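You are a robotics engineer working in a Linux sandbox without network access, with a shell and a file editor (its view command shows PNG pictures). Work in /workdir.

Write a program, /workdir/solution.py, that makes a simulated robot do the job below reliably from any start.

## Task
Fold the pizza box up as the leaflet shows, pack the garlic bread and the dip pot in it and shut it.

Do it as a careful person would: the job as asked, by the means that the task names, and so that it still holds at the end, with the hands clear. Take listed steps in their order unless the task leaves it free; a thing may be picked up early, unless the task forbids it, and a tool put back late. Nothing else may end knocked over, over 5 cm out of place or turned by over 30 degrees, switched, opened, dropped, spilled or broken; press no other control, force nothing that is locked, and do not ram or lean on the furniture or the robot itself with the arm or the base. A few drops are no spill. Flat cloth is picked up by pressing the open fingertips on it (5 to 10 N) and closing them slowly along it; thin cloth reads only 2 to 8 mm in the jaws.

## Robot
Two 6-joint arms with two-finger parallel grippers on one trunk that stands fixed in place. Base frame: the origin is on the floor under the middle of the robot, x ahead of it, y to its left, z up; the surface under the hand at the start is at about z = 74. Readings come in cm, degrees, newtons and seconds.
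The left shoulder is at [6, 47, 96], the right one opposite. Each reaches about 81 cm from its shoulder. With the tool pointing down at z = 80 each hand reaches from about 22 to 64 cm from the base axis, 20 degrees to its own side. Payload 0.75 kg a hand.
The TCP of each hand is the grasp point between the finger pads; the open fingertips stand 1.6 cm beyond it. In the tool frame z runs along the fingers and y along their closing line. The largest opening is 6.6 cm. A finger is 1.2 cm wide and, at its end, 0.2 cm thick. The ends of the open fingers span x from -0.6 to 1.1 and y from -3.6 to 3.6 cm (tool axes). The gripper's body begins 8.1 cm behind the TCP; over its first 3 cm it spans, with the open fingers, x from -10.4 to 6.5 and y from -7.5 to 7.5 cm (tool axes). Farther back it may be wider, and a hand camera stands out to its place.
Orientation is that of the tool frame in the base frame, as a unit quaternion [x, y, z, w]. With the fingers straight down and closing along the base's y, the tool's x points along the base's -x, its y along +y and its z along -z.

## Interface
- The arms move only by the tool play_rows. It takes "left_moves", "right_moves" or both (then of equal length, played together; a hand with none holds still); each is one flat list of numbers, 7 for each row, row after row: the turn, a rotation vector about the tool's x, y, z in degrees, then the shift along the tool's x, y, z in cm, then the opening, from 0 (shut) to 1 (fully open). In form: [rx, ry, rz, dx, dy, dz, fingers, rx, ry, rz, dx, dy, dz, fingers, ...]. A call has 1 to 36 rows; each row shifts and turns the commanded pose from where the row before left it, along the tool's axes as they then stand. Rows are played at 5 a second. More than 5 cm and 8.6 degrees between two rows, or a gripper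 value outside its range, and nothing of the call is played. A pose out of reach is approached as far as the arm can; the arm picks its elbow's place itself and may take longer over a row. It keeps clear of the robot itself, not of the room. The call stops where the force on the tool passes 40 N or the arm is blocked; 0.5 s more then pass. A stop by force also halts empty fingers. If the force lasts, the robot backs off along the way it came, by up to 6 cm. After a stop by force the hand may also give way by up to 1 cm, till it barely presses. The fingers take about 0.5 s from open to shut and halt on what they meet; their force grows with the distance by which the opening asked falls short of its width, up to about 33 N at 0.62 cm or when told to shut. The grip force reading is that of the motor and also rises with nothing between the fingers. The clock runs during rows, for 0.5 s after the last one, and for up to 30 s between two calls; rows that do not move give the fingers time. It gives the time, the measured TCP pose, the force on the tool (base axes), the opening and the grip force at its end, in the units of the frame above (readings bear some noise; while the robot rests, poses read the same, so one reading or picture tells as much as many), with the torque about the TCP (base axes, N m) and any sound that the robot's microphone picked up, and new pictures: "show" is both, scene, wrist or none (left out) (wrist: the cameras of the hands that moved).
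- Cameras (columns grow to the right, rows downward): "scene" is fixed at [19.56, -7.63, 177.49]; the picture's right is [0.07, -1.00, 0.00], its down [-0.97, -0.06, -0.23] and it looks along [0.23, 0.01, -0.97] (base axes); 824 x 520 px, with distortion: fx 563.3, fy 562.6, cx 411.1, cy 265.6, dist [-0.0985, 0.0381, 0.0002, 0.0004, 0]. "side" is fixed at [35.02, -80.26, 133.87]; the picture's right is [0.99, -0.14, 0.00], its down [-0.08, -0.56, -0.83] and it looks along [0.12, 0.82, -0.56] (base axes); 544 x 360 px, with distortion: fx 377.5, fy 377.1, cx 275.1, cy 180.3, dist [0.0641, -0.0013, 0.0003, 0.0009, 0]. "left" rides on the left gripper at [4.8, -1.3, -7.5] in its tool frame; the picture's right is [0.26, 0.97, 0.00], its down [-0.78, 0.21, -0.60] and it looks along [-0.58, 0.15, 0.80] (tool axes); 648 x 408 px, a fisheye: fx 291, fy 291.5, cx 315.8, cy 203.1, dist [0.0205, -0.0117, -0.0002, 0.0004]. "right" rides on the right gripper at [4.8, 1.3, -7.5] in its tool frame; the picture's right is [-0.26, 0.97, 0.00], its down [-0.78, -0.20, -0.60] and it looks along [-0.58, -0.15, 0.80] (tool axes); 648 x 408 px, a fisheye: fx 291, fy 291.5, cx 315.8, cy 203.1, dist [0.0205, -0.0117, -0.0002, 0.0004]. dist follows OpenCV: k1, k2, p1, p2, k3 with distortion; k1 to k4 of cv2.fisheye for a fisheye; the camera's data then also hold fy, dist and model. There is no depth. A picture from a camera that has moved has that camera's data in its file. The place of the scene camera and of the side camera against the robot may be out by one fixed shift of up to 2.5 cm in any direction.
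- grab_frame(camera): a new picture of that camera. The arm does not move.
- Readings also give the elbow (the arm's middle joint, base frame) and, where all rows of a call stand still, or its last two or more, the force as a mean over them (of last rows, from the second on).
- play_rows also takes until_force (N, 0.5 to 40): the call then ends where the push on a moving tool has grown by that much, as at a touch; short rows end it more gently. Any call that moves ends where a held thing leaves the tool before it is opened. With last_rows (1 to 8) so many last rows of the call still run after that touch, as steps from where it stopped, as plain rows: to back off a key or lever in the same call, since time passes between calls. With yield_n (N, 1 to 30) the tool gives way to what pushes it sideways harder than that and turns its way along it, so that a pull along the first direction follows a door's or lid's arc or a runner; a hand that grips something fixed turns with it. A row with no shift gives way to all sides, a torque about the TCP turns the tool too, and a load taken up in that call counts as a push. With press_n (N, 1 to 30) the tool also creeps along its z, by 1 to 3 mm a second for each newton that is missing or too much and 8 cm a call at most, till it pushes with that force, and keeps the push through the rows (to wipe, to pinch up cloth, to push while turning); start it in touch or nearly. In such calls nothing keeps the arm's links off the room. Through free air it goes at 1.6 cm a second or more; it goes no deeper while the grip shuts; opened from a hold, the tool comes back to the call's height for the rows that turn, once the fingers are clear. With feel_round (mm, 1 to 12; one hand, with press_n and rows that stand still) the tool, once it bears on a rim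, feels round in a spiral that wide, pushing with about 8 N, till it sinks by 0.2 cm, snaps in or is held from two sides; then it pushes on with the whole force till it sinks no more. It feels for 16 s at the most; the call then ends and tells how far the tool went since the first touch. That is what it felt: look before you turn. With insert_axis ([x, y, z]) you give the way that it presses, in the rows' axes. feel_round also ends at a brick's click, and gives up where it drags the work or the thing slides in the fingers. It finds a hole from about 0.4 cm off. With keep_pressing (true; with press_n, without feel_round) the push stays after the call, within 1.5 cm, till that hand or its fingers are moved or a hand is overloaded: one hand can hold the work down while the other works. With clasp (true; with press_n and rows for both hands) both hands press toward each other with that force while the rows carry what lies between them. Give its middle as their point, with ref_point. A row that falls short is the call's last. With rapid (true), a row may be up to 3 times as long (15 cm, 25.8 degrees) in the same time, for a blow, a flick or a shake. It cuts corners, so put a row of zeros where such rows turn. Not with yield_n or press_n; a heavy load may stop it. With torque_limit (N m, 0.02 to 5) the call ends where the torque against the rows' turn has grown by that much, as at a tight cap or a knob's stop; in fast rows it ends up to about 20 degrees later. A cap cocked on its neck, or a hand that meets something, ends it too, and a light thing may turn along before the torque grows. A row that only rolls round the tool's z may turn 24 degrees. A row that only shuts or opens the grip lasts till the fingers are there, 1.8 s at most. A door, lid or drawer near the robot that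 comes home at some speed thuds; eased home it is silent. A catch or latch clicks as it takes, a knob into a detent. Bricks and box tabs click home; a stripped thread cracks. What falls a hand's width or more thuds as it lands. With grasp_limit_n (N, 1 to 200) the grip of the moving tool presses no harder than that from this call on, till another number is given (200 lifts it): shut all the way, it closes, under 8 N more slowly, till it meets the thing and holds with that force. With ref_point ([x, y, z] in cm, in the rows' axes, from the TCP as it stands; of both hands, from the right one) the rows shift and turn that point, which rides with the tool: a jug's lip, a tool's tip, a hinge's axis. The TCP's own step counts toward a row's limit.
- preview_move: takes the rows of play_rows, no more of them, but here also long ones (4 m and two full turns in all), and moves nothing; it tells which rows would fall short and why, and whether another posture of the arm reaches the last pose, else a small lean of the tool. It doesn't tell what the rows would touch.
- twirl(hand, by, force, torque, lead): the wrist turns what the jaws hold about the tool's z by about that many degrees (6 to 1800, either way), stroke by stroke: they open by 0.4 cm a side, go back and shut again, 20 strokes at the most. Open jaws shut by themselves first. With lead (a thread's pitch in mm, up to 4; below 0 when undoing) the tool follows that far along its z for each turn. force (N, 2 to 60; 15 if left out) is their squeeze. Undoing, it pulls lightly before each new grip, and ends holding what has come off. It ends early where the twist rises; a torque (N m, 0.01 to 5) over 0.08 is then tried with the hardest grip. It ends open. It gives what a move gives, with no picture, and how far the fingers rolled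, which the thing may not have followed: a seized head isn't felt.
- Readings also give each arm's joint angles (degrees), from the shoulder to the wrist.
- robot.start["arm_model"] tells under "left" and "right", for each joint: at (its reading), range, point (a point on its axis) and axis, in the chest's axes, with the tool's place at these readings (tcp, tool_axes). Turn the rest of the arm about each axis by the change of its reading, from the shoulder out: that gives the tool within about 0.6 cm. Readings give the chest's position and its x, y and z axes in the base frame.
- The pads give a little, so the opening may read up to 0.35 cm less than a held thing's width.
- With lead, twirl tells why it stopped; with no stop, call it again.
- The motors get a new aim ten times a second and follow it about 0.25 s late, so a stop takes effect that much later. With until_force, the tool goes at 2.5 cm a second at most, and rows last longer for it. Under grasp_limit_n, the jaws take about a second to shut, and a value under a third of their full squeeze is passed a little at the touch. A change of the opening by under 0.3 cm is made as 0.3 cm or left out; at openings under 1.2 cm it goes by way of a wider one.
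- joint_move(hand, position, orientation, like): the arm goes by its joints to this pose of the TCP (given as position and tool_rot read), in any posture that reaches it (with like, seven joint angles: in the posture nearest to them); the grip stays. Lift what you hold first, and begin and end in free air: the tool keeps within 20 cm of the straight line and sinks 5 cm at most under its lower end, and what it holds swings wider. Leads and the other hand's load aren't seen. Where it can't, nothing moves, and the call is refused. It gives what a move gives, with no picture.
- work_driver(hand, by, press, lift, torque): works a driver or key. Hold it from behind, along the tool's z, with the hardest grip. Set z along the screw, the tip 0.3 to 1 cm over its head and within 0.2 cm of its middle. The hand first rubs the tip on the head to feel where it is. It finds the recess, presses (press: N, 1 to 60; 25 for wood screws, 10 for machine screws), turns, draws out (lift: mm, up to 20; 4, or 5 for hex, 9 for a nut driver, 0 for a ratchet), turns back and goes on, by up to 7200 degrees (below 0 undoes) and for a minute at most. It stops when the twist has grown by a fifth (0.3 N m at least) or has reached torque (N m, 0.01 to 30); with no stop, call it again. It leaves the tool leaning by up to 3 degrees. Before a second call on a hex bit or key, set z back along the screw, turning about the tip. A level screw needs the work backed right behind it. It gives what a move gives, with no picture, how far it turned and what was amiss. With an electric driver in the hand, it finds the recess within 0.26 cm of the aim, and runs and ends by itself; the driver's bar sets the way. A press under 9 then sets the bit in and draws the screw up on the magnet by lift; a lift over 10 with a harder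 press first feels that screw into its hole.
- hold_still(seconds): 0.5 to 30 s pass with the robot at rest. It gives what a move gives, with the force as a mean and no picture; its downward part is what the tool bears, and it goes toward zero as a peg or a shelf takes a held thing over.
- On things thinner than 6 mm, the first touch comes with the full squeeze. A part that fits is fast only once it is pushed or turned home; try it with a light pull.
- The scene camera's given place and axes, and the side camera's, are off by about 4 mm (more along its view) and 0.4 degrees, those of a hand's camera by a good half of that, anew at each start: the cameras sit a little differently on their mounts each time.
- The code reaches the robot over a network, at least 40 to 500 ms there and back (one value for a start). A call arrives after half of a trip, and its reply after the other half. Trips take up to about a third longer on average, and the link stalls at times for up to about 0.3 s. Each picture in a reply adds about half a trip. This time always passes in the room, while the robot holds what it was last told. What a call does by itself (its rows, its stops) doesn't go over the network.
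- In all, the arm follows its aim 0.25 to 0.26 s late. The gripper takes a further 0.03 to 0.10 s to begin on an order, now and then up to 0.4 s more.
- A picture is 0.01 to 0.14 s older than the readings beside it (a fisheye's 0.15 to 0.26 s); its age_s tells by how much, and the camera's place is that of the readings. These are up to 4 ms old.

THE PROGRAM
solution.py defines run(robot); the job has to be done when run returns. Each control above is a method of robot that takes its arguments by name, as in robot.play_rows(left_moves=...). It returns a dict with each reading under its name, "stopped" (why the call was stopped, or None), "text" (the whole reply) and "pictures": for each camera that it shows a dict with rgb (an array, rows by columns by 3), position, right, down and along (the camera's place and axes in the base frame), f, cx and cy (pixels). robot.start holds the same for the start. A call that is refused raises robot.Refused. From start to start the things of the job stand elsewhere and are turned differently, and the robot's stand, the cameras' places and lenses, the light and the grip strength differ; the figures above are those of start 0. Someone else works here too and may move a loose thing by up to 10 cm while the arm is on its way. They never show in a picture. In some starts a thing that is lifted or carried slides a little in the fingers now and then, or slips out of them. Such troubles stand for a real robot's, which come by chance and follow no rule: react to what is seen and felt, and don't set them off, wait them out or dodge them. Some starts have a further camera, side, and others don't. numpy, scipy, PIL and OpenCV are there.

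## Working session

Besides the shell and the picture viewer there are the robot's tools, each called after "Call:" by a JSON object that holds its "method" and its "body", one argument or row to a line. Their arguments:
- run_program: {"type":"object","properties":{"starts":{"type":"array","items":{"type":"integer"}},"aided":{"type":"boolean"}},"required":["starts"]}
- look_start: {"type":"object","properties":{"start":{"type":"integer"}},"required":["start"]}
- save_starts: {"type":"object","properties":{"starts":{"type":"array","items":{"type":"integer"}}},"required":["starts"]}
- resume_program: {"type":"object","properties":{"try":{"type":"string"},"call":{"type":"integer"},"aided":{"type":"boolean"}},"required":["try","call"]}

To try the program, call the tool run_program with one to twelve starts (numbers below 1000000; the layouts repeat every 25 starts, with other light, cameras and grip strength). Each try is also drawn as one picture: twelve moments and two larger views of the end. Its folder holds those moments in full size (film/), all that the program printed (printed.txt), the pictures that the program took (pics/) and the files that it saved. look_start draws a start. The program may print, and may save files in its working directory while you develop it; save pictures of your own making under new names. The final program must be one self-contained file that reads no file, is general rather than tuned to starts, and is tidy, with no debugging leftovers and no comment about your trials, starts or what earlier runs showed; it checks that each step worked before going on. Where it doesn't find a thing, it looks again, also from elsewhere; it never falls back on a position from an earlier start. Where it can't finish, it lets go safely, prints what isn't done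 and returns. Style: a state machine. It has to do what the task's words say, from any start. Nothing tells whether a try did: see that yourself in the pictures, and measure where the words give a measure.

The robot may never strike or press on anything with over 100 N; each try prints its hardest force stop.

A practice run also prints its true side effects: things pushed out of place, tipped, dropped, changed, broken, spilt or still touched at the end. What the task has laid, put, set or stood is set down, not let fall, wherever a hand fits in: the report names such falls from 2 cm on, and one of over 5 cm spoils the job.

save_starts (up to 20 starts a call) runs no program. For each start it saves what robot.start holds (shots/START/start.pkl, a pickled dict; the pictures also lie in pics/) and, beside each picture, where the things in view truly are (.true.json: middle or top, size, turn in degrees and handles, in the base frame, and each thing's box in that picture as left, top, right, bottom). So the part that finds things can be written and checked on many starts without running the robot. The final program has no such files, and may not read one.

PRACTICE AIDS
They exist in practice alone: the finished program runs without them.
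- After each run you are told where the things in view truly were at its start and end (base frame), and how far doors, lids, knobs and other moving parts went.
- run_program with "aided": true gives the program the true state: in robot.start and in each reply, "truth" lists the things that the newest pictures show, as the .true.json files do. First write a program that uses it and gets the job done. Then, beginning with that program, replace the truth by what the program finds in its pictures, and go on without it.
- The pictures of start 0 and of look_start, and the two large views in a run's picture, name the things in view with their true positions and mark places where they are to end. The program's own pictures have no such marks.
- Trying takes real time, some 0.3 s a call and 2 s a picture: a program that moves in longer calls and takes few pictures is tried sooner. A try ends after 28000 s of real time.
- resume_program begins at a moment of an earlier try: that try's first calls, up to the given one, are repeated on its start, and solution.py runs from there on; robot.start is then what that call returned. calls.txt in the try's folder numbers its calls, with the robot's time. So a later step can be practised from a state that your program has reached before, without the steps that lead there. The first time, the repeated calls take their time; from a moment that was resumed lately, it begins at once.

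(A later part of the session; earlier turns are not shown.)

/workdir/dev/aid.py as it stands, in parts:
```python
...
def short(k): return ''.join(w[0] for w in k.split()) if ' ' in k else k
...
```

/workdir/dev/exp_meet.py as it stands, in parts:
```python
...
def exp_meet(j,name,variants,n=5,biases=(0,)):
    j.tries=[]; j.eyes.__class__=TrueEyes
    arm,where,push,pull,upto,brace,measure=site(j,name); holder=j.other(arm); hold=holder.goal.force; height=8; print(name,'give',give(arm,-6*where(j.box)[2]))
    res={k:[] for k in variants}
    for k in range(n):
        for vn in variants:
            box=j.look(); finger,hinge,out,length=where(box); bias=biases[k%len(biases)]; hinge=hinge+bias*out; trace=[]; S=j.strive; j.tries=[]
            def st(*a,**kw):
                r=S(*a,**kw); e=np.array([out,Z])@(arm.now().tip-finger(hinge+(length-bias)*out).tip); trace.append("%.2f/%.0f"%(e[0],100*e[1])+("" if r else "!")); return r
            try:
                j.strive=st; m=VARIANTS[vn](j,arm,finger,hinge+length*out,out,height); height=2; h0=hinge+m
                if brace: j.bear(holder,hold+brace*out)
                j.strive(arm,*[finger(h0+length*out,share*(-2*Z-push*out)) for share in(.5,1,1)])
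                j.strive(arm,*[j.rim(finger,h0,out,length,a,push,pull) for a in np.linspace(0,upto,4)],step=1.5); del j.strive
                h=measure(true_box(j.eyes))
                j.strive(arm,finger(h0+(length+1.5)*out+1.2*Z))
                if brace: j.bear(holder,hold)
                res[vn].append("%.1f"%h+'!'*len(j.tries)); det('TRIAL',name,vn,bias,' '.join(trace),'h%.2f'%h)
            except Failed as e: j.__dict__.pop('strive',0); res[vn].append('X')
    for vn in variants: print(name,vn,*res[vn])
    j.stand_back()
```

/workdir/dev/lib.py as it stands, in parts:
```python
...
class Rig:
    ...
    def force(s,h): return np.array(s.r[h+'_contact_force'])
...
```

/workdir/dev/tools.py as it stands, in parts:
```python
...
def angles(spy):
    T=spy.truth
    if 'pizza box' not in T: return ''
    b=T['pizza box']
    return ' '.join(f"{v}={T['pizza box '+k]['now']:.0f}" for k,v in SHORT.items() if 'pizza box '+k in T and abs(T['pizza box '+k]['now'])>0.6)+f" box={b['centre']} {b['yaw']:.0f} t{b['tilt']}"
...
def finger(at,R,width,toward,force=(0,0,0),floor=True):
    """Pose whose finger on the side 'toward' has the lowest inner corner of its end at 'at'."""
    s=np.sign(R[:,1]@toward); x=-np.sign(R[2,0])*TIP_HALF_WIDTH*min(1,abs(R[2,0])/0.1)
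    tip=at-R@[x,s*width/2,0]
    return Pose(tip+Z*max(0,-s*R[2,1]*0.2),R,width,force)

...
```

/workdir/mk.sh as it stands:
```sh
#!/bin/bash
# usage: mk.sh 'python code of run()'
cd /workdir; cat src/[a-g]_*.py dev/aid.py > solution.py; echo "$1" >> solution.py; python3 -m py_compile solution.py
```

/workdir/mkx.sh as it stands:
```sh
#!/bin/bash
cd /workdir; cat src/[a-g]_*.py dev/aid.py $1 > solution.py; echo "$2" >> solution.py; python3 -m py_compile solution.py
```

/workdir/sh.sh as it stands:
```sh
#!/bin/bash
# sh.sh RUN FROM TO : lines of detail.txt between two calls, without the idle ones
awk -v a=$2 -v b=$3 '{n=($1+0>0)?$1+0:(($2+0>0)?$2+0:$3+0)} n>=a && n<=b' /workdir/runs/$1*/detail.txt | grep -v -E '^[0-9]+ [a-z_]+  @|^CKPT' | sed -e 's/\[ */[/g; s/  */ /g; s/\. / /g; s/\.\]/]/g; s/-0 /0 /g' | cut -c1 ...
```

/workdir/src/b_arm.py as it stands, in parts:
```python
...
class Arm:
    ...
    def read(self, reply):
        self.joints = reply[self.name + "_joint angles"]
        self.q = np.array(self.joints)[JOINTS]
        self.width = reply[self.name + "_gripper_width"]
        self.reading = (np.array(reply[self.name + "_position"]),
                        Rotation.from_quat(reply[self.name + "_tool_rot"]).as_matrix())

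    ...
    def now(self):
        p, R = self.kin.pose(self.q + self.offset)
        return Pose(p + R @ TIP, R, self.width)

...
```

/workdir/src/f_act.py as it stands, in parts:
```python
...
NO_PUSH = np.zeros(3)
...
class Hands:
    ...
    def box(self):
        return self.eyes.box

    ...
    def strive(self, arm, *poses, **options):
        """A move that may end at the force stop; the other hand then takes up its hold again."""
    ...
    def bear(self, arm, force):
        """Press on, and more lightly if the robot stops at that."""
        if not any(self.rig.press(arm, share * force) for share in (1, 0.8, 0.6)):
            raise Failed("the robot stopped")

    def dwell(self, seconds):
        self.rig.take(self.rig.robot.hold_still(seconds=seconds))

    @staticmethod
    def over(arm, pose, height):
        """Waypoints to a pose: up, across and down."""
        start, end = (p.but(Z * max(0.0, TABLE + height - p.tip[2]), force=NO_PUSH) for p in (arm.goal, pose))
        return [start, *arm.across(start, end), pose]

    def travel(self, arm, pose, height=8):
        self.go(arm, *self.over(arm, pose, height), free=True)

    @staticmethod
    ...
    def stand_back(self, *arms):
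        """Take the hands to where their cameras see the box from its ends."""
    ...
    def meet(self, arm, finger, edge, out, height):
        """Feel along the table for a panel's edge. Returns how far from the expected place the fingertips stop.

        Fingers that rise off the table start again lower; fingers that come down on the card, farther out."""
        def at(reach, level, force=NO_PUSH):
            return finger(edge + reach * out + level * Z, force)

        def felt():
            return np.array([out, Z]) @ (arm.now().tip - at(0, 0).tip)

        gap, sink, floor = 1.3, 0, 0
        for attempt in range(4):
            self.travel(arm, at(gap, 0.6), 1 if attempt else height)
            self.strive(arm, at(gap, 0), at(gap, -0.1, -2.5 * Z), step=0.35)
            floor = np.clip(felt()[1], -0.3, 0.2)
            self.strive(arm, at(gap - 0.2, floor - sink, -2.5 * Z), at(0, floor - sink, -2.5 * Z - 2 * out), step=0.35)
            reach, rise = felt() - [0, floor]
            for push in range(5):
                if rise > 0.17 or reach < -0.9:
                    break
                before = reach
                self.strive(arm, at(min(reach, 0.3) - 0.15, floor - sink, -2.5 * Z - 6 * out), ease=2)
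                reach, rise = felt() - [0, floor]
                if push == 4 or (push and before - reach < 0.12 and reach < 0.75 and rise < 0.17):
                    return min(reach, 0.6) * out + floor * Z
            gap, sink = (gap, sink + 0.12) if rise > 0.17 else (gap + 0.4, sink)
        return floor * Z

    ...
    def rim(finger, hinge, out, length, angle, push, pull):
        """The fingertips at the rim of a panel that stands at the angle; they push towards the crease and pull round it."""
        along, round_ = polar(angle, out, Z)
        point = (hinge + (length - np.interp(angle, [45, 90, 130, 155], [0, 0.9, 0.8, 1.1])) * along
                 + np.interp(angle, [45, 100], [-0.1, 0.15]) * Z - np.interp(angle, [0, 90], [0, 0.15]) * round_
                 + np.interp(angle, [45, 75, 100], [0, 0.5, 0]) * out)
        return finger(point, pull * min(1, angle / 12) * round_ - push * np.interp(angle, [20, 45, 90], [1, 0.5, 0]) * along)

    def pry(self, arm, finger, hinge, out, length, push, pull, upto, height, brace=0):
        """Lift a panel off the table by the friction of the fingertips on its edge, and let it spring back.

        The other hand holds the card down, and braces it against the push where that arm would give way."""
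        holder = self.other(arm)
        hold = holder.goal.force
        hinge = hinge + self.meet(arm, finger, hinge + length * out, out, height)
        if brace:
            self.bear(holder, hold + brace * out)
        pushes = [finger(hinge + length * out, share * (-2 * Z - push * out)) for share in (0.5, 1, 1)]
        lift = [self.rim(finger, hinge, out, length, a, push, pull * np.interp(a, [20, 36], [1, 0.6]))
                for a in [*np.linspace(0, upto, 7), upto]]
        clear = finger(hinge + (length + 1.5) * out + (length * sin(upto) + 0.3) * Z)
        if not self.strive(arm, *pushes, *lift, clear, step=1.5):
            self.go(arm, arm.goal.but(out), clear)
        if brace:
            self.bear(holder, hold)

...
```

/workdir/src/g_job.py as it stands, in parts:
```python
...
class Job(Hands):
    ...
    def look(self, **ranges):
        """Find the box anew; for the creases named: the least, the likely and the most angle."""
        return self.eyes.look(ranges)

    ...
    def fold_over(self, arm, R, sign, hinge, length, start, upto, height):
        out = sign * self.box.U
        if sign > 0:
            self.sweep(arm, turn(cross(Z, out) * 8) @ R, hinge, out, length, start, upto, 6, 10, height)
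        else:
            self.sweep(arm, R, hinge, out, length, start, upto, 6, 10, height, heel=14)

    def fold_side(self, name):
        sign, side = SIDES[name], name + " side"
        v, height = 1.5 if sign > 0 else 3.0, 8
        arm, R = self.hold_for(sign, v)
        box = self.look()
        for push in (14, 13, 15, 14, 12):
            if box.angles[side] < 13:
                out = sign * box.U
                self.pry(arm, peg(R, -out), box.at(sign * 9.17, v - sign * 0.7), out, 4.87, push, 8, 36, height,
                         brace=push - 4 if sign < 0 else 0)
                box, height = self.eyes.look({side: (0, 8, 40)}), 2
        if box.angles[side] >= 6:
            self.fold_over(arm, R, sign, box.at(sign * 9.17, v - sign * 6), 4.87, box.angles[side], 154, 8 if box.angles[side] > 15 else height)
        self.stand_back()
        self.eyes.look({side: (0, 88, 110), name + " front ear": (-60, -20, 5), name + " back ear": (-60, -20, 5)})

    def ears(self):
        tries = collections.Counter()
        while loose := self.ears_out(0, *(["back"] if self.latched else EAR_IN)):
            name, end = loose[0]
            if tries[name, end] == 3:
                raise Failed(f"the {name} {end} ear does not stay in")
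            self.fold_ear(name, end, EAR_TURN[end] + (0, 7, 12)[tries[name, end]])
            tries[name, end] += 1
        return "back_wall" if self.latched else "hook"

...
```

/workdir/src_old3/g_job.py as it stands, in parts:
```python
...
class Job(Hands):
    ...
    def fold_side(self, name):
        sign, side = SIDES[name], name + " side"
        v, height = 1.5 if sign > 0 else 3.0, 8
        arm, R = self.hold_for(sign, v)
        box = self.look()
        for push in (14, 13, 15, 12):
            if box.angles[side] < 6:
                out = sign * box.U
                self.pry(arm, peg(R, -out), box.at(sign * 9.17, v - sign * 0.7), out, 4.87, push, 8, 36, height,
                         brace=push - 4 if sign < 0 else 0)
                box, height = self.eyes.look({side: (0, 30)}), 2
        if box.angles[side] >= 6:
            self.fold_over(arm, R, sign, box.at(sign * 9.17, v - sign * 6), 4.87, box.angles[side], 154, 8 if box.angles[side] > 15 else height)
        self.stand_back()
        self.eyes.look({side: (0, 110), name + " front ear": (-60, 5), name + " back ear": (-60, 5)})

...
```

```bash
cd /workdir; grep TRIAL $(ls -d runs/*_start7 | sort -V | tail -1)/detail.txt | cut -c12-220 | sort -s -k1,1
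```

```text
new 0 1.47/-4 0.08/1 0.05/-1 0.02/1 0.03/1 -0.26/146 h1.40
new 0.5 1.94/2 0.64/53 1.99/-3 1.87/6! 1.36/6! 1.17/1 0.94/-1 0.84/1 0.20/10 0.16/114 h0.00
new -0.4 1.24/2 -0.11/1 -0.22/3 -0.24/3 -0.23/4 -0.24/114 h1.18
new 0 1.42/-3 0.11/10 -0.20/20 1.29/-3 1.10/-0 0.64/4 0.56/-1 0.02/11 -0.02/96 h0.00
new 0.5 2.05/1 0.60/9 0.21/10 -0.11/15 -0.18/17 -0.21/16 -0.29/96 h0.68
new -0.4 1.08/-1 -0.17/-1 -0.20/-0 -0.20/-0 -0.24/3 -0.28/101 h0.97
new 0 1.49/-3 0.08/19 1.38/2 1.22/-2 0.70/0 0.43/1 0.33/1 -0.13/4 -0.21/125 h0.00
new 0.5 1.98/3 0.60/3 0.12/10 -0.18/12 -0.24/14 -0.27/20 -0.36/110 h0.85
new -0.4 1.15/-2 -0.13/-1 -0.20/5 -0.23/0 -0.23/1 -0.31/96 h0.88
new 0 1.45/-3 0.08/13 -0.20/13 -0.26/17 1.38/-3 1.19/-2 1.16/-3 1.05/-0 0.73/3 0.61/1 0.45/2 -0.14/9 -0.15/115 h0.00
new 0.5 1.99/-1 0.53/11 0.14/14 -0.16/14 -0.19/13 -0.29/17 -0.34/103 h0.76
new -0.4 1.13/-3 -0.16/7 -0.23/7 -0.25/7 -0.25/7 -0.36/119 h1.09
new 0 1.36/-5 0.12/18 1.40/1 1.20/2 1.05/2 0.70/-0 0.58/0 0.45/3 0.39/3 -0.09/7 -0.21/131 h0.00
new 0.5 2.04/1 0.59/11 0.23/21 2.01/-3 1.80/3! 1.42/2 1.33/2 1.33/-3 1.32/-1 1.27/-1 0.59/9 0.52/118 h0.00
new -0.4 1.16/-3 -0.12/1 -0.13/-1 -0.20/-0 -0.16/0 -0.26/132 h1.26
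```

```bash
cd /workdir && python3 - <<'EOF'
s=open('src/f_act.py').read()
a=s.index("        Fingers that rise off"); b=s.index("    @staticmethod\n    def rim(")
new='''        Fingers that rise off the table start again with more weight; fingers that come down on the card, farther out."""
        def at(reach, level, force=NO_PUSH):
            return finger(edge + reach * out + level * Z, force)

        def felt():
            return np.array([out, Z]) @ (arm.now().tip - at(0, 0).tip)

        gap, weight, floor = 1.3, 2.5, 0
        for attempt in range(4):
            self.travel(arm, at(gap, 0.6), 1 if attempt else height)
            self.strive(arm, at(gap, 0), at(gap, -0.1, -2.5 * Z), step=0.35)
            floor = np.clip(felt()[1], -0.3, 0.2)
            self.strive(arm, at(gap - 0.2, floor, -weight * Z), at(0, floor, -weight * Z - 2 * out), step=0.35)
            reach, rise = felt() - [0, floor]
            for push in (5.5, 6.5, 7, 7.5, 8):
                if rise > 0.2 or reach < -0.9:
                    break
                before = reach
                self.strive(arm, at(min(reach, 0.3) - 0.15, floor, -weight * Z - push * out), ease=2)
                reach, rise = felt() - [0, floor]
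                if push == 8 or (push > 6 and before - reach < 0.1 and reach < 0.75 and rise < 0.2):
                    return min(reach, 0.6) * out + floor * Z
            gap, weight = (gap, weight + 0.8) if rise > 0.2 else (gap + 0.4, weight)
        return floor * Z

    def lean_on(self, arm, finger, edge, out, push):
        """Push on the edge with the full force. Returns how much farther the fingertips have come, if they had stuck short."""
        came = np.zeros(3)
        for _ in range(2):
            self.strive(arm, *[finger(edge + came, share * (-2 * Z - push * out)) for share in (0.5, 1, 1)])
            on = (finger(edge + came).tip - arm.now().tip) @ out
            if on < 0.25:
                break
            came -= min(on, 0.8) * out
        return came

'''
s=s[:a]+new+s[b:]
s=s.replace("""        pushes = [finger(hinge + length * out, share * (-2 * Z - push * out)) for share in (0.5, 1, 1)]
""","""        hinge = hinge + self.lean_on(arm, finger, hinge + length * out, out, push)
""").replace("self.strive(arm, *pushes, *lift, clear, step=1.5)","self.strive(arm, *lift, clear, step=1.5)")
open('src/f_act.py','w').write(s)
s=open('dev/exp_meet.py').read()
s=s.replace("j.strive(arm,*[finger(h0+length*out,share*(-2*Z-push*out)) for share in(.5,1,1)])","h0=h0+j.lean_on(arm,finger,h0+length*out,out,push)")
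open('dev/exp_meet.py','w').write(s)
EOF
./mkx.sh dev/exp_meet.py 'def run(robot):
    j=load(robot,"122_start7","back_wall"); exp_meet(j,"flap",["new"],15,(0,.5,-.4))'
```

```text
(no output)
```

Call:
{"method": "resume_program", "body": {
  "try": "runs/122_start7",
  "call": 603,
  "aided": true
}}

```text
start 7: the program ran to its end; ended at 1029 s after 167 calls; force stops 1, the hardest at 40 N; side effects: none; picture: runs/128_start7/film.png
truly, at the start (base frame, cm): pizza box middle [50.1, -0.7, 74.1], turned -10.0 degrees; garlic bread middle [36.9, 37.7, 75.2], turned -162.0 degrees; pizza box inside top [50.2, -0.6, 74.3], turned -10.0 degrees; dip pot middle [56.1, -30.3, 75.1], turned -161.0 degrees; pizza box left back ear middle [40.9, 13.2, 74.1], turned to 0.0 degrees (shut 90.0, open 0.0); pizza box left front ear middle [36.5, -10.7, 74.1], turned to -0.0 degrees (shut 90.0, open 0.0); pizza box left lid wing middle [44.0, 24.8, 74.1], turned to 0.0 degrees (shut 90.0, open 0.0); pizza box inner wall middle [46.9, -18.1, 74.1], turned to 0.0 degrees (shut 90.0, open 0.0); pizza box wall top middle [47.4, -15.4, 74.1], turned to -0.0 degrees (shut 90.0, open 0.0); pizza box front wall middle [47.9, -12.7, 74.1], turned to -0.0 degrees (shut 90.0, open 0.0); pizza box back wall middle [52.3, 11.2, 74.1], turned to -0.0 degrees (shut 90.0, open 0.0); pizza box lid middle [54.4, 22.6, 74.1], turned to 0.0 degrees (shut 90.0, open 0.0); pizza box left side middle [38.7, 1.4, 74.1], turned to 0.0 degrees (shut 90.0, open 0.0); pizza box right front ear middle [59.3, -14.9, 74.1], turned to -0.0 degrees (shut 90.0, open 0.0); pizza box lid flap middle [56.4, 33.6, 74.1], turned to 0.0 degrees (shut 90.0, open 0.0); pizza box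 right lid wing middle [64.9, 21.0, 74.1], turned to 0.0 degrees (shut 90.0, open 0.0)
truly, at the end (base frame, cm): pizza box middle [35.8, 3.1, 74.2], turned 0.0 degrees; garlic bread middle [57.4, 49.0, 75.2], turned 180.0 degrees; pizza box inside top [35.8, 3.3, 74.3], turned 0.0 degrees; dip pot middle [57.1, -49.1, 75.1], turned 168.0 degrees; pizza box left lid wing middle [25.0, 27.1, 74.2], turned to 0.1 degrees (shut 90.0, open 0.0); pizza box lid middle [35.6, 26.9, 74.2], turned to 0.0 degrees (shut 90.0, open 0.0); pizza box lid flap middle [35.6, 38.0, 74.2], turned to -0.0 degrees (shut 90.0, open 0.0); pizza box left back ear middle [29.3, 12.6, 76.7], turned to 87.3 degrees (shut 90.0, open 0.0); pizza box back wall middle [35.7, 15.3, 74.2], turned to -0.0 degrees (shut 90.0, open 0.0); pizza box wall top middle [35.8, -6.2, 79.1], turned to 81.8 degrees (shut 90.0, open 0.0); pizza box front wall middle [35.8, -6.5, 76.6], turned to 89.5 degrees (shut 90.0, open 0.0); pizza box inner wall middle [35.8, -5.8, 76.7], turned to 97.3 degrees (shut 90.0, open 0.0); pizza box right lid wing middle [46.3, 27.3, 74.2], turned to 0.1 degrees (shut 90.0, open 0.0); pizza box right back ear middle [42.1, 12.5, 76.6], turned to 89.6 degrees (shut 90.0, open 0.0); pizza box left side middle [26.6, 3.1, 76.6], turned to 88.8 degrees (shut 90.0, open 0.0); pizza box right side middle [44.9, 3.2, 76.6], turned to 90.4 degrees (shut 90.0, open 0.0)
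truly, parts that move: pizza box left back ear turns from 90 (shut) to 0 (open) degrees: 0 at the start, 0 to 87.4 on the way, 87.3 at the end; pizza box left front ear turns from 90 (shut) to 0 (open) degrees: -0 at the start, -0 to -0 on the way, -0 at the end; pizza box left lid wing turns from 90 (shut) to 0 (open) degrees: 0 at the start, 0 to 0.1 on the way, 0.1 at the end; pizza box inner wall turns from 90 (shut) to 0 (open) degrees: 0 at the start, 0 to 97.4 on the way, 97.3 at the end; pizza box wall top turns from 90 (shut) to 0 (open) degrees: -0 at the start, -0 to 81.8 on the way, 81.8 at the end; pizza box front wall turns from 90 (shut) to 0 (open) degrees: -0 at the start, -0 to 89.5 on the way, 89.5 at the end; pizza box back wall turns from 90 (shut) to 0 (open) degrees: -0 at the start, -0 to 1.3 on the way, -0 at the end; pizza box lid turns from 90 (shut) to 0 (open) degrees: 0 at the start, 0 to 2 on the way, 0 at the end
flap give [-0.1 -0.6  0.2]
flap new 1.4 0.0! 1.0 1.0 1.0 1.0 1.0 0.0 1.1 1.3 0.0 1.0 0.0 1.0 0.9
```

```bash
cd /workdir; grep TRIAL $(ls -d runs/*_start7 | sort -V | tail -1)/detail.txt | cut -c12-220 | sort -s -k1,1
```

```text
new 0 1.44/-5 0.10/-1 0.09/-0 0.06/1 0.02/4 -0.25/144 h1.40
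new 0.5 2.02/-2 0.61/39 1.99/-5 1.51/6! 1.02/-2 0.84/3 0.78/-2 0.68/-2 0.29/108 h0.00
new -0.4 1.08/1 -0.15/2 -0.17/3 -0.17/3 -0.18/-2 -0.25/107 h1.05
new 0 1.38/-2 0.17/2 0.12/2 0.12/-3 0.06/-0 -0.25/107 h1.02
new 0.5 2.00/-3 0.58/14 0.21/23 2.07/-0 0.65/16 0.26/16 -0.07/22 1.97/-4 1.51/0 1.08/-1 1.08/-1 0.62/4 0.10/14 -0.13/111 h1.02
new -0.4 0.97/-3 -0.06/-2 -0.11/-1 -0.11/-1 -0.11/-1 -0.16/100 h0.97
new 0 1.55/-2 0.21/-2 0.16/-2 0.14/-2 0.14/-2 -0.15/102 h0.98
new 0.5 1.91/-2 0.62/15 0.29/21 1.93/1 0.54/26 1.96/-2 0.76/11 0.55/18 1.89/-4 1.41/0 1.25/3 1.04/-0 0.96/0 0.45/5 -0.01/22 -0.60/133 h0.00
new -0.4 1.04/-2 -0.07/1 -0.09/-2 -0.11/-1 -0.09/2 -0.16/110 h1.14
new 0 1.48/-0 0.24/0 0.01/1 -0.12/8 -0.13/6 -0.13/6 -0.18/132 h1.30
new 0.5 2.06/-0 0.72/9 0.34/13 -0.07/17 -0.10/15 -0.14/14 -0.63/117 h0.00
new -0.4 1.04/-1 -0.04/-1 -0.11/-0 -0.11/-0 -0.07/-0 -0.19/103 h1.01
new 0 1.49/-3 0.01/15 -0.18/16 -0.19/17 -0.16/18 -0.62/106 h0.00
new 0.5 1.84/-2 0.44/2 0.13/11 -0.11/19 1.93/-4 0.54/4 0.11/16 -0.08/19 2.01/-3 0.66/7 0.31/12 -0.07/17 -0.16/16 -0.18/19 -0.15/106 h0.97
new -0.4 1.07/-5 -0.07/1 -0.14/-2 -0.14/-2 -0.12/-1 -0.17/95 h0.93
```

```bash
cd /workdir && python3 - <<'EOF'
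s=open('src/f_act.py').read()
s=s.replace("gap, weight, floor = 1.3, 2.5, 0","gap, weight, floor = 1.1, 2.5, 0")
open('src/f_act.py','w').write(s)
s=open('src/g_job.py').read()
old=s[s.index("        if box.angles[side] >= 6:"):s.index("    def ears(self):")]
new='''        if box.angles[side] < 6:
            self.stand_back()
            return
        self.fold_over(arm, R, sign, box.at(sign * 9.17, v - sign * 6), 4.87, box.angles[side], 154, 8 if box.angles[side] > 15 else height)
        self.stand_back()
        self.eyes.look({side: (0, 88, 110), name + " front ear": (-60, -20, 5), name + " back ear": (-60, -20, 5)})

'''
s=s.replace(old,new)
open('src/g_job.py','w').write(s)
EOF
rm -rf src_old5; cp -r src src_old5; ./mk.sh 'def run(robot):
    fresh(robot).run()'
```

```text
(no output)
```

Call:
{"method": "run_program", "body": {
  "starts": [8,10,12,17],
  "aided": true
}}

```text
start 8: the program ran to its end; ended at 1058 s after 654 calls; force stops 0; side effects: none; picture: runs/129_start8/film.png
truly, at the start (base frame, cm): pizza box middle [43.6, 6.7, 74.1], turned 178.0 degrees; garlic bread middle [45.6, 40.9, 75.2], turned -121.0 degrees; pizza box inside top [43.6, 6.5, 74.3], turned 178.0 degrees; dip pot middle [56.0, -35.7, 75.1], turned 123.0 degrees; pizza box right front ear middle [32.4, 19.3, 74.1], turned to -0.0 degrees (shut 90.0, open 0.0); pizza box front wall middle [44.0, 18.8, 74.1], turned to -0.0 degrees (shut 90.0, open 0.0); pizza box wall top middle [44.1, 21.6, 74.1], turned to -0.0 degrees (shut 90.0, open 0.0); pizza box inner wall middle [44.2, 24.3, 74.1], turned to 0.0 degrees (shut 90.0, open 0.0); pizza box right side middle [32.0, 7.1, 74.1], turned to 0.0 degrees (shut 90.0, open 0.0); pizza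 box right back ear middle [31.6, -5.0, 74.1], turned to 0.0 degrees (shut 90.0, open 0.0); pizza box left front ear middle [55.6, 18.5, 74.1], turned to -0.0 degrees (shut 90.0, open 0.0); pizza box right lid wing middle [32.2, -17.0, 74.1], turned to 0.0 degrees (shut 90.0, open 0.0); pizza box back wall middle [43.2, -5.4, 74.1], turned to -0.0 degrees (shut 90.0, open 0.0); pizza box lid middle [42.8, -17.0, 74.1], turned to 0.0 degrees (shut 90.0, open 0.0); pizza box left side middle [55.2, 6.3, 74.1], turned to 0.0 degrees (shut 90.0, open 0.0); pizza box left back ear middle [54.8, -5.8, 74.1], turned to 0.0 degrees (shut 90.0, open 0.0)
truly, at the end (base frame, cm): pizza box middle [38.1, 2.0, 74.1], turned 177.0 degrees; garlic bread middle [56.4, 49.0, 75.2], turned -180.0 degrees; pizza box inside top [38.1, 1.8, 74.3], turned 177.0 degrees; dip pot middle [41.1, -1.6, 75.4], turned -119.0 degrees; pizza box lid flap middle [36.4, -30.1, 83.4], turned to 58.0 degrees (shut 90.0, open 0.0)
truly, parts that move: pizza box right front ear turns from 90 (shut) to 0 (open) degrees: -0 at the start, -23.4 to 147.7 on the way, 89.6 at the end; pizza box front wall turns from 90 (shut) to 0 (open) degrees: -0 at the start, -0 to 91.4 on the way, 89.4 at the end; pizza box wall top turns from 90 (shut) to 0 (open) degrees: -0 at the start, -0.2 to 121 on the way, 91 at the end; pizza box inner wall turns from 90 (shut) to 0 (open) degrees: 0 at the start, -1 to 108.3 on the way, 88.1 at the end; pizza box right side turns from 90 (shut) to 0 (open) degrees: 0 at the start, -0.1 to 144.6 on the way, 89.3 at the end; pizza box right back ear turns from 90 (shut) to 0 (open) degrees: 0 at the start, -19.9 to 149.1 on the way, 87.4 at the end; pizza box left front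 ear turns from 90 (shut) to 0 (open) degrees: -0 at the start, -35.3 to 140.3 on the way, 89.6 at the end; pizza box right lid wing turns from 90 (shut) to 0 (open) degrees: 0 at the start, 0 to 172 on the way, 101.3 at the end
position 52 42,9,195 39,8,198 | 
sides 69 p2 p12 p20 S p6 p13 S | ns=85 nfe=-9 fs=86 ffe=-15 fbe=-15
ears 174 F F F F | nfe=86 nbe=87 ffe=82 fbe=84
hook 248 p1 p7 S | front=10 top=70
front_wall 313  | front=90 top=82 inner=97 ffe=90
back_wall 347 p0 p3 | back=29
wings 393 F F | back=0 nw=52 fw=46
crease_wings 440 S S | top=90 inner=89 nw=101 fw=102
back_wall 484  | back=20
flap 503 F | back=14 flap=58
pack 518  | 
Setback in packing the garlic bread and the dip pot: the dip pot is not to be seen.
pack 554  | 
Setback in packing the garlic bread and the dip pot: the dip pot is not to be seen.
pack 575  | 
Setback in packing the garlic bread and the dip pot: the dip pot is not to be seen.
pack 596  | 
Setback in packing the garlic bread and the dip pot: the dip pot is not to be seen.
pack 617  | 
Setback in packing the garlic bread and the dip pot: the dip pot is not to be seen.
pack 638  | 
Setback in packing the garlic bread and the dip pot: the dip pot is not to be seen.
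Not done: packing the garlic bread and the dip pot; shutting the lid.

start 10: the program ran to its end; ended at 1163 s after 660 calls; force stops 2, the hardest at 52 N; side effects: none; picture: runs/129_start10/film.png
truly, at the start (base frame, cm): pizza box middle [45.2, -4.9, 74.1], turned 16.0 degrees; garlic bread middle [56.1, 48.4, 75.2], turned -78.0 degrees; pizza box inside top [45.2, -4.8, 74.3], turned 16.0 degrees; dip pot middle [67.2, -26.5, 75.1], turned -53.0 degrees; pizza box left lid wing middle [28.4, 15.3, 74.1], turned to 0.0 degrees (shut 90.0, open 0.0); pizza box lid middle [38.7, 17.9, 74.1], turned to 0.0 degrees (shut 90.0, open 0.0); pizza box left back ear middle [30.8, 3.5, 74.1], turned to 0.0 degrees (shut 90.0, open 0.0); pizza box back wall middle [41.9, 6.7, 74.1], turned to -0.0 degrees (shut 90.0, open 0.0); pizza box lid flap middle [35.7, 28.6, 74.1], turned to 0.0 degrees (shut 90.0, open 0.0); pizza box right lid wing middle [48.9, 21.1, 74.1], turned to 0.0 degrees (shut 90.0, open 0.0); pizza box right back ear middle [53.1, 9.8, 74.1], turned to 0.0 degrees (shut 90.0, open 0.0); pizza box left side middle [34.0, -8.1, 74.1], turned to 0.0 degrees (shut 90.0, open 0.0); pizza box right side middle [56.4, -1.8, 74.1], turned to 0.0 degrees (shut 90.0, open 0.0)
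truly, at the end (base frame, cm): pizza box middle [37.6, 1.3, 74.2], turned 2.0 degrees; pizza box inside top [37.6, 1.5, 74.3], turned 2.0 degrees; pizza box wall top middle [38.0, -8.0, 79.0], turned to 94.9 degrees (shut 90.0, open 0.0); pizza box front wall middle [38.0, -8.4, 76.6], turned to 89.5 degrees (shut 90.0, open 0.0); pizza box back wall middle [37.2, 11.1, 76.6], turned to 87.6 degrees (shut 90.0, open 0.0); pizza box inner wall middle [38.0, -7.6, 76.6], turned to 84.3 degrees (shut 90.0, open 0.0); pizza box lid flap middle [37.9, -7.2, 76.4], turned to 85.3 degrees (shut 90.0, open 0.0); pizza box left side middle [28.4, 0.9, 76.6], turned to 89.8 degrees (shut 90.0, open 0.0); pizza box left lid wing middle [29.2, 1.4, 76.8], turned to 101.0 degrees (shut 90.0, open 0.0); pizza box lid middle [37.6, 2.0, 78.7], turned to 94.4 degrees (shut 90.0, open 0.0); pizza box right side middle [46.7, 1.7, 76.6], turned to 90.3 degrees (shut 90.0, open 0.0)
truly, parts that move: pizza box left lid wing turns from 90 (shut) to 0 (open) degrees: 0 at the start, 0 to 172 on the way, 101 at the end; pizza box lid turns from 90 (shut) to 0 (open) degrees: 0 at the start, -0.2 to 94.5 on the way, 94.4 at the end; pizza box left back ear turns from 90 (shut) to 0 (open) degrees: 0 at the start, -23.2 to 149.8 on the way, 89.5 at the end; pizza box back wall turns from 90 (shut) to 0 (open) degrees: -0 at the start, -0.6 to 90.5 on the way, 87.6 at the end; pizza box lid flap turns from 90 (shut) to 0 (open) degrees: 0 at the start, 0 to 104.6 on the way, 85.3 at the end; pizza box right lid wing turns from 90 (shut) to 0 (open) degrees: 0 at the start, 0 to 172 on the way, 102 at the end; pizza box right back ear turns from 90 (shut) to 0 (open) degrees: 0 at the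 start, -68.2 to 149.1 on the way, 90 at the end; pizza box left side turns from 90 (shut) to 0 (open) degrees: 0 at the start, 0 to 145.3 on the way, 89.8 at the end
position 50 43,-9,-7 41,-9,-15 39,-8,-19 | 
sides 73 p3 p12 p20 S p13 p22 ! S 39,-8,-19 S | ns=85 nfe=-11 nbe=-6 fs=91 ffe=-34 fbe=-34
ears 205 F F F F | nfe=86 nbe=87 ffe=83 fbe=88
hook 281 p9 S | front=10 top=68
front_wall 337  | front=90 top=82 inner=97 ffe=90
back_wall 376 p3 | back=32
wings 406 F F | back=0 nw=48 fw=40
crease_wings 450 S S | top=90 inner=89 nw=102 fw=102
back_wall 494  | back=19
flap 513 F | back=14 flap=58
pack 528  | 
shut 567  | back=86 lid=81 flap=88
Setback in shutting the lid: the robot stopped.
shut 623  | lid=94
The box is folded, packed and shut.

start 12: the program ran to its end; ended at 1005 s after 623 calls; force stops 0; side effects: none; picture: runs/129_start12/film.png
truly, at the start (base frame, cm): pizza box middle [38.7, 10.7, 74.1], turned 167.0 degrees; garlic bread middle [61.0, 38.2, 75.2], turned 97.0 degrees; pizza box inside top [38.7, 10.5, 74.3], turned 167.0 degrees; dip pot middle [40.5, -35.7, 75.1], turned -162.0 degrees; pizza box right lid wing middle [22.8, -10.3, 74.1], turned to 0.0 degrees (shut 90.0, open 0.0); pizza box right back ear middle [24.6, 1.6, 74.1], turned to 0.0 degrees (shut 90.0, open 0.0); pizza box back wall middle [35.9, -1.1, 74.1], turned to -0.0 degrees (shut 90.0, open 0.0); pizza box lid middle [33.2, -12.4, 74.1], turned to 0.0 degrees (shut 90.0, open 0.0); pizza box right front ear middle [30.2, 25.2, 74.1], turned to -0.0 degrees (shut 90.0, open 0.0); pizza box front wall middle [41.5, 22.5, 74.1], turned to -0.0 degrees (shut 90.0, open 0.0); pizza box wall top middle [42.1, 25.2, 74.1], turned to -0.0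 degrees (shut 90.0, open 0.0); pizza box inner wall middle [42.8, 27.8, 74.1], turned to 0.0 degrees (shut 90.0, open 0.0); pizza box right side middle [27.4, 13.3, 74.1], turned to 0.0 degrees (shut 90.0, open 0.0); pizza box lid flap middle [30.7, -23.3, 74.1], turned to 0.0 degrees (shut 90.0, open 0.0); pizza box left lid wing middle [43.5, -15.2, 74.1], turned to 0.0 degrees (shut 90.0, open 0.0); pizza box left back ear middle [47.2, -3.8, 74.1], turned to 0.0 degrees (shut 90.0, open 0.0)
truly, at the end (base frame, cm): pizza box middle [37.9, 0.8, 74.1], turned 177.0 degrees; pizza box inside top [37.8, 0.7, 74.3], turned 177.0 degrees; pizza box wall top middle [38.4, 10.2, 79.1], turned to 90.6 degrees (shut 90.0, open 0.0); pizza box front wall middle [38.4, 10.5, 76.6], turned to 89.4 degrees (shut 90.0, open 0.0); pizza box inner wall middle [38.4, 9.8, 76.6], turned to 88.7 degrees (shut 90.0, open 0.0); pizza box lid flap middle [38.4, 9.3, 76.4], turned to 85.5 degrees (shut 90.0, open 0.0); pizza box back wall middle [37.3, -8.9, 76.6], turned to 87.8 degrees (shut 90.0, open 0.0); pizza box right side middle [28.7, 1.4, 76.6], turned to 89.6 degrees (shut 90.0, open 0.0); pizza box right lid wing middle [29.5, 0.9, 76.8], turned to 100.8 degrees (shut 90.0, open 0.0); pizza box lid middle [37.8, 0.1, 78.7], turned to 94.3 degrees (shut 90.0, open 0.0); pizza box left side middle [47.0, 0.3, 76.6], turned to 90.3 degrees (shut 90.0, open 0.0)
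truly, parts that move: pizza box right lid wing turns from 90 (shut) to 0 (open) degrees: 0 at the start, 0 to 172 on the way, 100.8 at the end; pizza box right back ear turns from 90 (shut) to 0 (open) degrees: 0 at the start, -34.3 to 151.8 on the way, 89.4 at the end; pizza box back wall turns from 90 (shut) to 0 (open) degrees: -0 at the start, -1.9 to 90.5 on the way, 87.8 at the end; pizza box lid turns from 90 (shut) to 0 (open) degrees: 0 at the start, -0.9 to 94.3 on the way, 94.3 at the end; pizza box right front ear turns from 90 (shut) to 0 (open) degrees: -0 at the start, -37.2 to 146.9 on the way, 89.6 at the end; pizza box front wall turns from 90 (shut) to 0 (open) degrees: -0 at the start, -0.1 to 90.6 on the way, 89.4 at the end; pizza box wall top turns from 90 (shut) to 0 (open) degrees: -0 at the start, -0.7 to 115.3 on the way, 90.6 at the end; pizza box inner wall turns from 90 (shut) to 0 (open) degrees: 0 at the start, -1.4 to 109 on the way, 88.7 at the end
position 56 42,10,190 41,9,194 40,8,196 | 
sides 79 p4 p12 p17 S p3 p11 p20 S | ns=87 nfe=-18 nbe=-7 fs=92 ffe=-37 fbe=-37
ears 191 F F F F | nfe=86 nbe=89 ffe=84 fbe=88
hook 267 p3 p8 S | front=10 top=66
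  ? 374 front_wall [-0.2 -0.0 0.2] front=90-9
front_wall 331  | front=90 top=83 inner=96 ffe=90
  ? 381 loosen [-0.1 -0.1 0.2] front=90-9
  ? 392 loosen [-0.1 -0.1 0.0] front=90-9
  ? 403 back_wall [-0.0 -0.0 -0.1] front=90-9
back_wall 374 p4 | back=28 lid=7
wings 407 F F | back=0 nw=50 fw=51
crease_wings 454 S S | top=89 inner=90 nw=102 fw=102
back_wall 498  | back=20
flap 517 F | flap=57
pack 532  | 
shut 566  | back=88 lid=94 flap=86
The box is folded, packed and shut.

start 17: the program ran to its end; ended at 996 s after 650 calls; force stops 1, the hardest at 40 N; side effects: none; picture: runs/129_start17/film.png
truly, at the start (base frame, cm): pizza box middle [45.9, 7.1, 74.1], turned -10.0 degrees; garlic bread middle [50.2, 55.6, 75.2], turned 111.0 degrees; pizza box inside top [45.9, 7.3, 74.3], turned -10.0 degrees; dip pot middle [46.0, -28.3, 75.1], turned -6.0 degrees; pizza box left front ear middle [32.4, -3.0, 74.1], turned to -0.0 degrees (shut 90.0, open 0.0); pizza box inner wall middle [42.9, -10.3, 74.1], turned to 0.0 degrees (shut 90.0, open 0.0); pizza box wall top middle [43.4, -7.6, 74.1], turned to -0.0 degrees (shut 90.0, open 0.0); pizza box front wall middle [43.9, -4.8, 74.1], turned to -0.0 degrees (shut 90.0, open 0.0); pizza box left back ear middle [36.5, 21.0, 74.1], turned to 0.0 degrees (shut 90.0, open 0.0); pizza box left lid wing middle [39.5, 32.6, 74.1], turned to 0.0 degrees (shut 90.0, open 0.0); pizza box left side middle [34.5, 9.1, 74.1], turned to 0.0 degrees (shut 90.0, open 0.0); pizza box back wall middle [47.9, 19.1, 74.1], turned to -0.0 degrees (shut 90.0, open 0.0); pizza box lid middle [49.9, 30.5, 74.1], turned to 0.0 degrees (shut 90.0, open 0.0); pizza box right front ear middle [55.3, -6.9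, 74.1], turned to -0.0 degrees (shut 90.0, open 0.0); pizza box right side middle [57.4, 5.2, 74.1], turned to 0.0 degrees (shut 90.0, open 0.0); pizza box right back ear middle [59.4, 17.1, 74.1], turned to 0.0 degrees (shut 90.0, open 0.0)
truly, at the end (base frame, cm): pizza box middle [38.0, -1.0, 74.1], turned 4.0 degrees; pizza box inside top [38.0, -0.8, 74.3], turned 4.0 degrees; pizza box wall top middle [38.6, -10.3, 79.0], turned to 92.6 degrees (shut 90.0, open 0.0); pizza box front wall middle [38.6, -10.6, 76.6], turned to 89.4 degrees (shut 90.0, open 0.0); pizza box inner wall middle [38.6, -9.9, 76.6], turned to 86.6 degrees (shut 90.0, open 0.0); pizza box back wall middle [37.4, 8.8, 76.6], turned to 87.6 degrees (shut 90.0, open 0.0); pizza box left side middle [28.8, -1.6, 76.6], turned to 89.6 degrees (shut 90.0, open 0.0); pizza box left lid wing middle [29.6, -1.1, 76.8], turned to 99.4 degrees (shut 90.0, open 0.0); pizza box lid middle [38.0, -0.3, 78.7], turned to 94.4 degrees (shut 90.0, open 0.0); pizza box right lid wing middle [46.3, 0.0, 76.8], turned to 101.0 degrees (shut 90.0, open 0.0); pizza box right side middle [47.1, -0.4, 76.6], turned to 90.5 degrees (shut 90.0, open 0.0)
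truly, parts that move: pizza box left front ear turns from 90 (shut) to 0 (open) degrees: -0 at the start, -27.9 to 143.1 on the way, 89.6 at the end; pizza box inner wall turns from 90 (shut) to 0 (open) degrees: 0 at the start, -1.4 to 107.2 on the way, 86.6 at the end; pizza box wall top turns from 90 (shut) to 0 (open) degrees: -0 at the start, -0 to 118.6 on the way, 92.6 at the end; pizza box front wall turns from 90 (shut) to 0 (open) degrees: -0 at the start, -0.1 to 90.9 on the way, 89.4 at the end; pizza box left back ear turns from 90 (shut) to 0 (open) degrees: 0 at the start, -28.1 to 151.3 on the way, 89.4 at the end; pizza box left lid wing turns from 90 (shut) to 0 (open) degrees: 0 at the start, 0 to 170.4 on the way, 99.4 at the end; pizza box left side turns from 90 (shut) to 0 (open) degrees: 0 at the start, 0 to 146.5 on the way, 89.6 at the end; pizza box back wall turns from 90 (shut) to 0 (open) degrees: -0 at the start, -1 to 90.5 on the way, 87.6 at the end
position 55 40,-6,-14 40,-8,-16 | 
sides 72 p2 p11 p17 S p1 p2 p7 p17 S | ns=86 nfe=-12 nbe=-6 fs=91 ffe=-34 fbe=-34
ears 198 F F F F | nfe=84 nbe=89 ffe=84 fbe=88
hook 274 p2 p7 S | front=9 top=68
front_wall 341  | front=90 top=83 inner=96 nfe=90 ffe=90
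back_wall 381 ! p1 p4 | back=30
wings 430 F F | back=0 nw=50 fw=46
crease_wings 477 S S | top=92 inner=88 nw=100 fw=102
back_wall 521  | back=20
flap 540 F | lid=5 flap=57
pack 555  | 
  ? 638 tuck [0.0 -0.0 0.3] lid=94-10
shut 611  | back=88 lid=94 flap=85
The box is folded, packed and shut.
```

```bash
cd /workdir; ./sh.sh 129_start8 518 560 | head -30; ls runs/129_start8/pics | tail -12; sed -n '/^class Thing/,$p' src/e_eyes.py | head -150; grep -n "class Thing" src/*.py
```

```text
518 LOOK flap [-0.06 0.03 0.0] 
522 LOOK pack [-0.06 0.05 0.0] 
523 FIND dip pot None [-0.2 0.2 56 ]
524 FIND dip pot None [-0.4 0.3 56 ]
529 FIND dip pot right [0 0.6 56 ]
530 carry r[-0.2 0.1 -0.4] F7 d45p30 @38.3,1.9,177
531 carry r[-0.1 0 -0.4] F11 d45p30 w4.7 @38.3,1.9,177
532 carry r[-0.1 0 -0.4] F9 d45p30 w4.7 @38.3,1.9,177
535 carry r[-0.2 0.1 0.1] F6 d52p43 w4.7 @38.3,1.9,177
536 carry r[0.3 -0.3 0.5] F9 d53p53 w5.9 @38.3,1.9,177
539 FIND dip pot None None
542 FIND dip pot None None
545 FIND dip pot None None
548 withdraw l[0.2 0 -0.3] F9 d38p90 @38.3,1.9,177
549 withdraw r[-0.1 0.2 0.1] F7 d38p89 @38.3,1.9,177
554 LOOK look_again [-0.05 0.07 0.0] 
558 LOOK pack [-0.05 0.08 -0.0] 
560 FIND dip pot None None
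677_scene.json
677_scene.png
678_side.json
678_side.png
680_scene.json
680_scene.png
681_side.json
681_side.png
683_scene.json
683_scene.png
684_side.json
684_side.png
class Thing:
    """The bread or the pot: the middle of its underside and the way its length lies."""

    def __init__(self, name, centre, angle):
        self.name, self.centre, self.angle = name, np.asarray(centre, float), angle
        self.length, self.width, self.squareness, self.level = SHAPES[name]
        self.along, self.across, _ = turn(Z * angle).T

    def ends(self):
        return [turn(Z * a) @ self.along for a in range(0, 360, 180 if self.length > self.width else 30)]

    def outline(self):
        """Points round its coloured part, anticlockwise."""
        a = np.arange(2.5, 360, 5)[:, None]
        x, y = (np.sign(f(a)) * np.abs(f(a)) ** (2 / self.squareness) for f in (cos, sin))
        return self.centre + self.level * Z + self.along * x * self.length / 2 + self.across * y * self.width / 2

    def distance(self, other):
        swing = np.linalg.norm(cross(self.along, other.along)) * (self.length - self.width) / 2
        return np.linalg.norm(self.centre - other.centre) + swing


def tint(view, name):
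    """How much each pixel has of the thing's colour: over 0 where it is the thing's rather than the card's or the table's."""
    if name == "dip pot":
        return (view.green - 0.055) / 0.035
    return (view.brown - 0.185) / 0.025


def spot_thing(sight, name):
    """Where the thing's shape fits its colour best, and how well."""
    cell, half = 0.4, 24
    evidence = (np.clip(tint(sight.view, name), -1, 1) * sight.clear).astype(np.float32)
    evidence = table_map(sight.camera, evidence, cell, TABLE + SHAPES[name][3])
    best = (-np.inf, None)
    for angle in range(0, 180, 6) if name == "garlic bread" else (0,):
        shape = np.zeros((2 * half + 1, 2 * half + 1), np.uint8)
        cv2.fillPoly(shape, [np.round((Thing(name, 0 * X, angle).outline()[:, 1::-1] / cell + half) * 16).astype(np.int32)], 1, shift=4)
        ring = cv2.dilate(shape, np.ones((7, 7), np.uint8)) - shape
        pattern = (0.65 * shape / shape.sum() - 0.35 * ring / ring.sum()).astype(np.float32)
        _, fit, _, (j, i) = cv2.minMaxLoc(cv2.matchTemplate(evidence, pattern, cv2.TM_CCORR))
        if fit > best[0]:
            best = (fit, Thing(name, [(i + half) * cell, (j + half) * cell - 80, TABLE], angle))
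    return best[::-1]


def fit_thing(sight, thing):
    """Move the thing till its outline lies on the edge of its colour. Also gives the share of the outline that does."""
    layer, share = np.clip(tint(sight.view, thing.name), -4, 2), 0.0
    for reach in (1.2, 0.6, 0.3):
        points = thing.outline()
        tangents = np.roll(points, -1, 0) - np.roll(points, 1, 0)
        tangents /= np.linalg.norm(tangents, axis=1, keepdims=True)
        outs, offsets = np.cross(tangents, Z), np.linspace(-reach - 0.2, reach + 0.2, 8 + int(30 * reach))
        line = sight.camera.project(points[:, None] + offsets[:, None] * outs[:, None])
        gap = round(0.2 / (offsets[1] - offsets[0]))
        values, seen = sample(layer, line), sample(sight.clear, line).min(1) > 0.5
        offset, height, good = peaks((values[:, :-2 * gap] - values[:, 2 * gap:]) * (values[:, :-2 * gap] > -0.5), offsets[gap:-gap])
        good &= seen & (height > 0.8)
        if good.sum() < 15:
            return thing, 0.0
        J = np.c_[outs[:, :2], np.radians(np.cross(points - thing.centre, outs)[:, 2])][good]
        x = least_squares(lambda x: np.r_[J @ x - offset[good], 0.02 * x[:2], 0.005 * x[2]], np.zeros(3), loss="cauchy", f_scale=reach / 3).x
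        thing = Thing(thing.name, thing.centre + [*x[:2], 0], thing.angle + x[2])
        share = np.count_nonzero(np.abs(J @ x - offset[good]) < 0.25) / max(20, seen.sum())
    return thing, share


class Eyes:
    """Keeps track of the box, the bread and the pot."""

    def __init__(self, rig):
        self.rig, self.box, self.errors, self.greys, self.doubt = rig, None, {}, {}, np.zeros(3)
        self.fixed = sorted(name for name in rig.cameras if name not in HANDS)

    def view(self, name, place=(42, 0)):
        """A picture whose colours are balanced on the table round a place."""
        view = self.rig.picture(name)
        view.balance(view.table_colour(view.given, place))
        return view

    def survey(self):
        """Find the flat blank, and calibrate the cameras and the arms on it."""
        views = [self.view(name) for name in self.fixed]
        place, fit = match_blank(views[0], views[0].given, np.r_[-60:61:3, 120:241:3])
        if fit < 0.4:
            raise Failed("the blank is not to be seen")
        middle = on_table(place, 8 * Y)[1]
        for tip, z, x in LOOKOUTS:
            paths = {}
            for arm in self.rig.arms.values():
                mirror = np.array([1, arm.side, 1])
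                paths[arm] = [Pose(mirror * tip + [0, middle, TABLE], tool_axes(mirror * z, mirror * x), OPENING)]
            self.rig.move(paths, free=True)
            views += [self.view(name, place) for name in HANDS]
        place, self.errors, share = calibrate(views, place)
        self.greys = {name: np.median([view.grey for view in views if view.name == name], 0) for name in self.errors}
        for name, arm in self.rig.arms.items():
            arm.offset = self.errors[name][6:]
            arm.goal = arm.now()
        self.box = Box(place)
        return share

    def expect(self, place, doubt=0.0):
        """The hands have moved the box to about this place."""
        self.box, self.doubt = Box(place, self.box.angles), self.doubt + doubt

    def sights(self, names):
        return [Sight(self.rig.picture(name), self.errors[name], self.greys[name]) for name in names]

    def look(self, ranges):
        """Find the box anew. The creases named may stand anywhere within their ranges, the others about as before."""
        sights = self.sights(self.fixed + list(HANDS))
        expected = self.box.but(**{name: likely for name, (_, likely, _) in ranges.items()})
        box = Search(sights, expected, ranges, self.doubt).best()
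        self.box = refine(sights, box, {name: 6 if name in ranges else 1.5 for name in CREASES})
        self.doubt = np.zeros(3)
        return self.box

    def find(self, name):
        """The bread or the pot as a fixed camera sees it, or None."""
        for camera in self.fixed:
            sight, = self.sights([camera])
            thing, fit = spot_thing(sight, name)
            if fit > (0.5 if camera == "scene" else 0.6):
                fitted, share = fit_thing(sight, thing)
                return fitted if share > 0.75 else thing
        return None

    def close_up(self, thing, arm):
        """The thing as the hand above it sees it, or None if it is no longer about there."""
        sight, = self.sights([arm.name])
        fitted, share = fit_thing(sight, thing)
        return fitted if share > 0.75 else None
src/e_eyes.py:283:class Thing:
```

```bash
cd /workdir && sed -n '/def find/,$p' src/e_eyes.py
```

```text
    def find(self, name):
        """The bread or the pot as a fixed camera sees it, or None."""
        for camera in self.fixed:
            sight, = self.sights([camera])
            thing, fit = spot_thing(sight, name)
            if fit > (0.5 if camera == "scene" else 0.6):
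                fitted, share = fit_thing(sight, thing)
                return fitted if share > 0.75 else thing
        return None

    def close_up(self, thing, arm):
        """The thing as the hand above it sees it, or None if it is no longer about there."""
        sight, = self.sights([arm.name])
        fitted, share = fit_thing(sight, thing)
        return fitted if share > 0.75 else None
```

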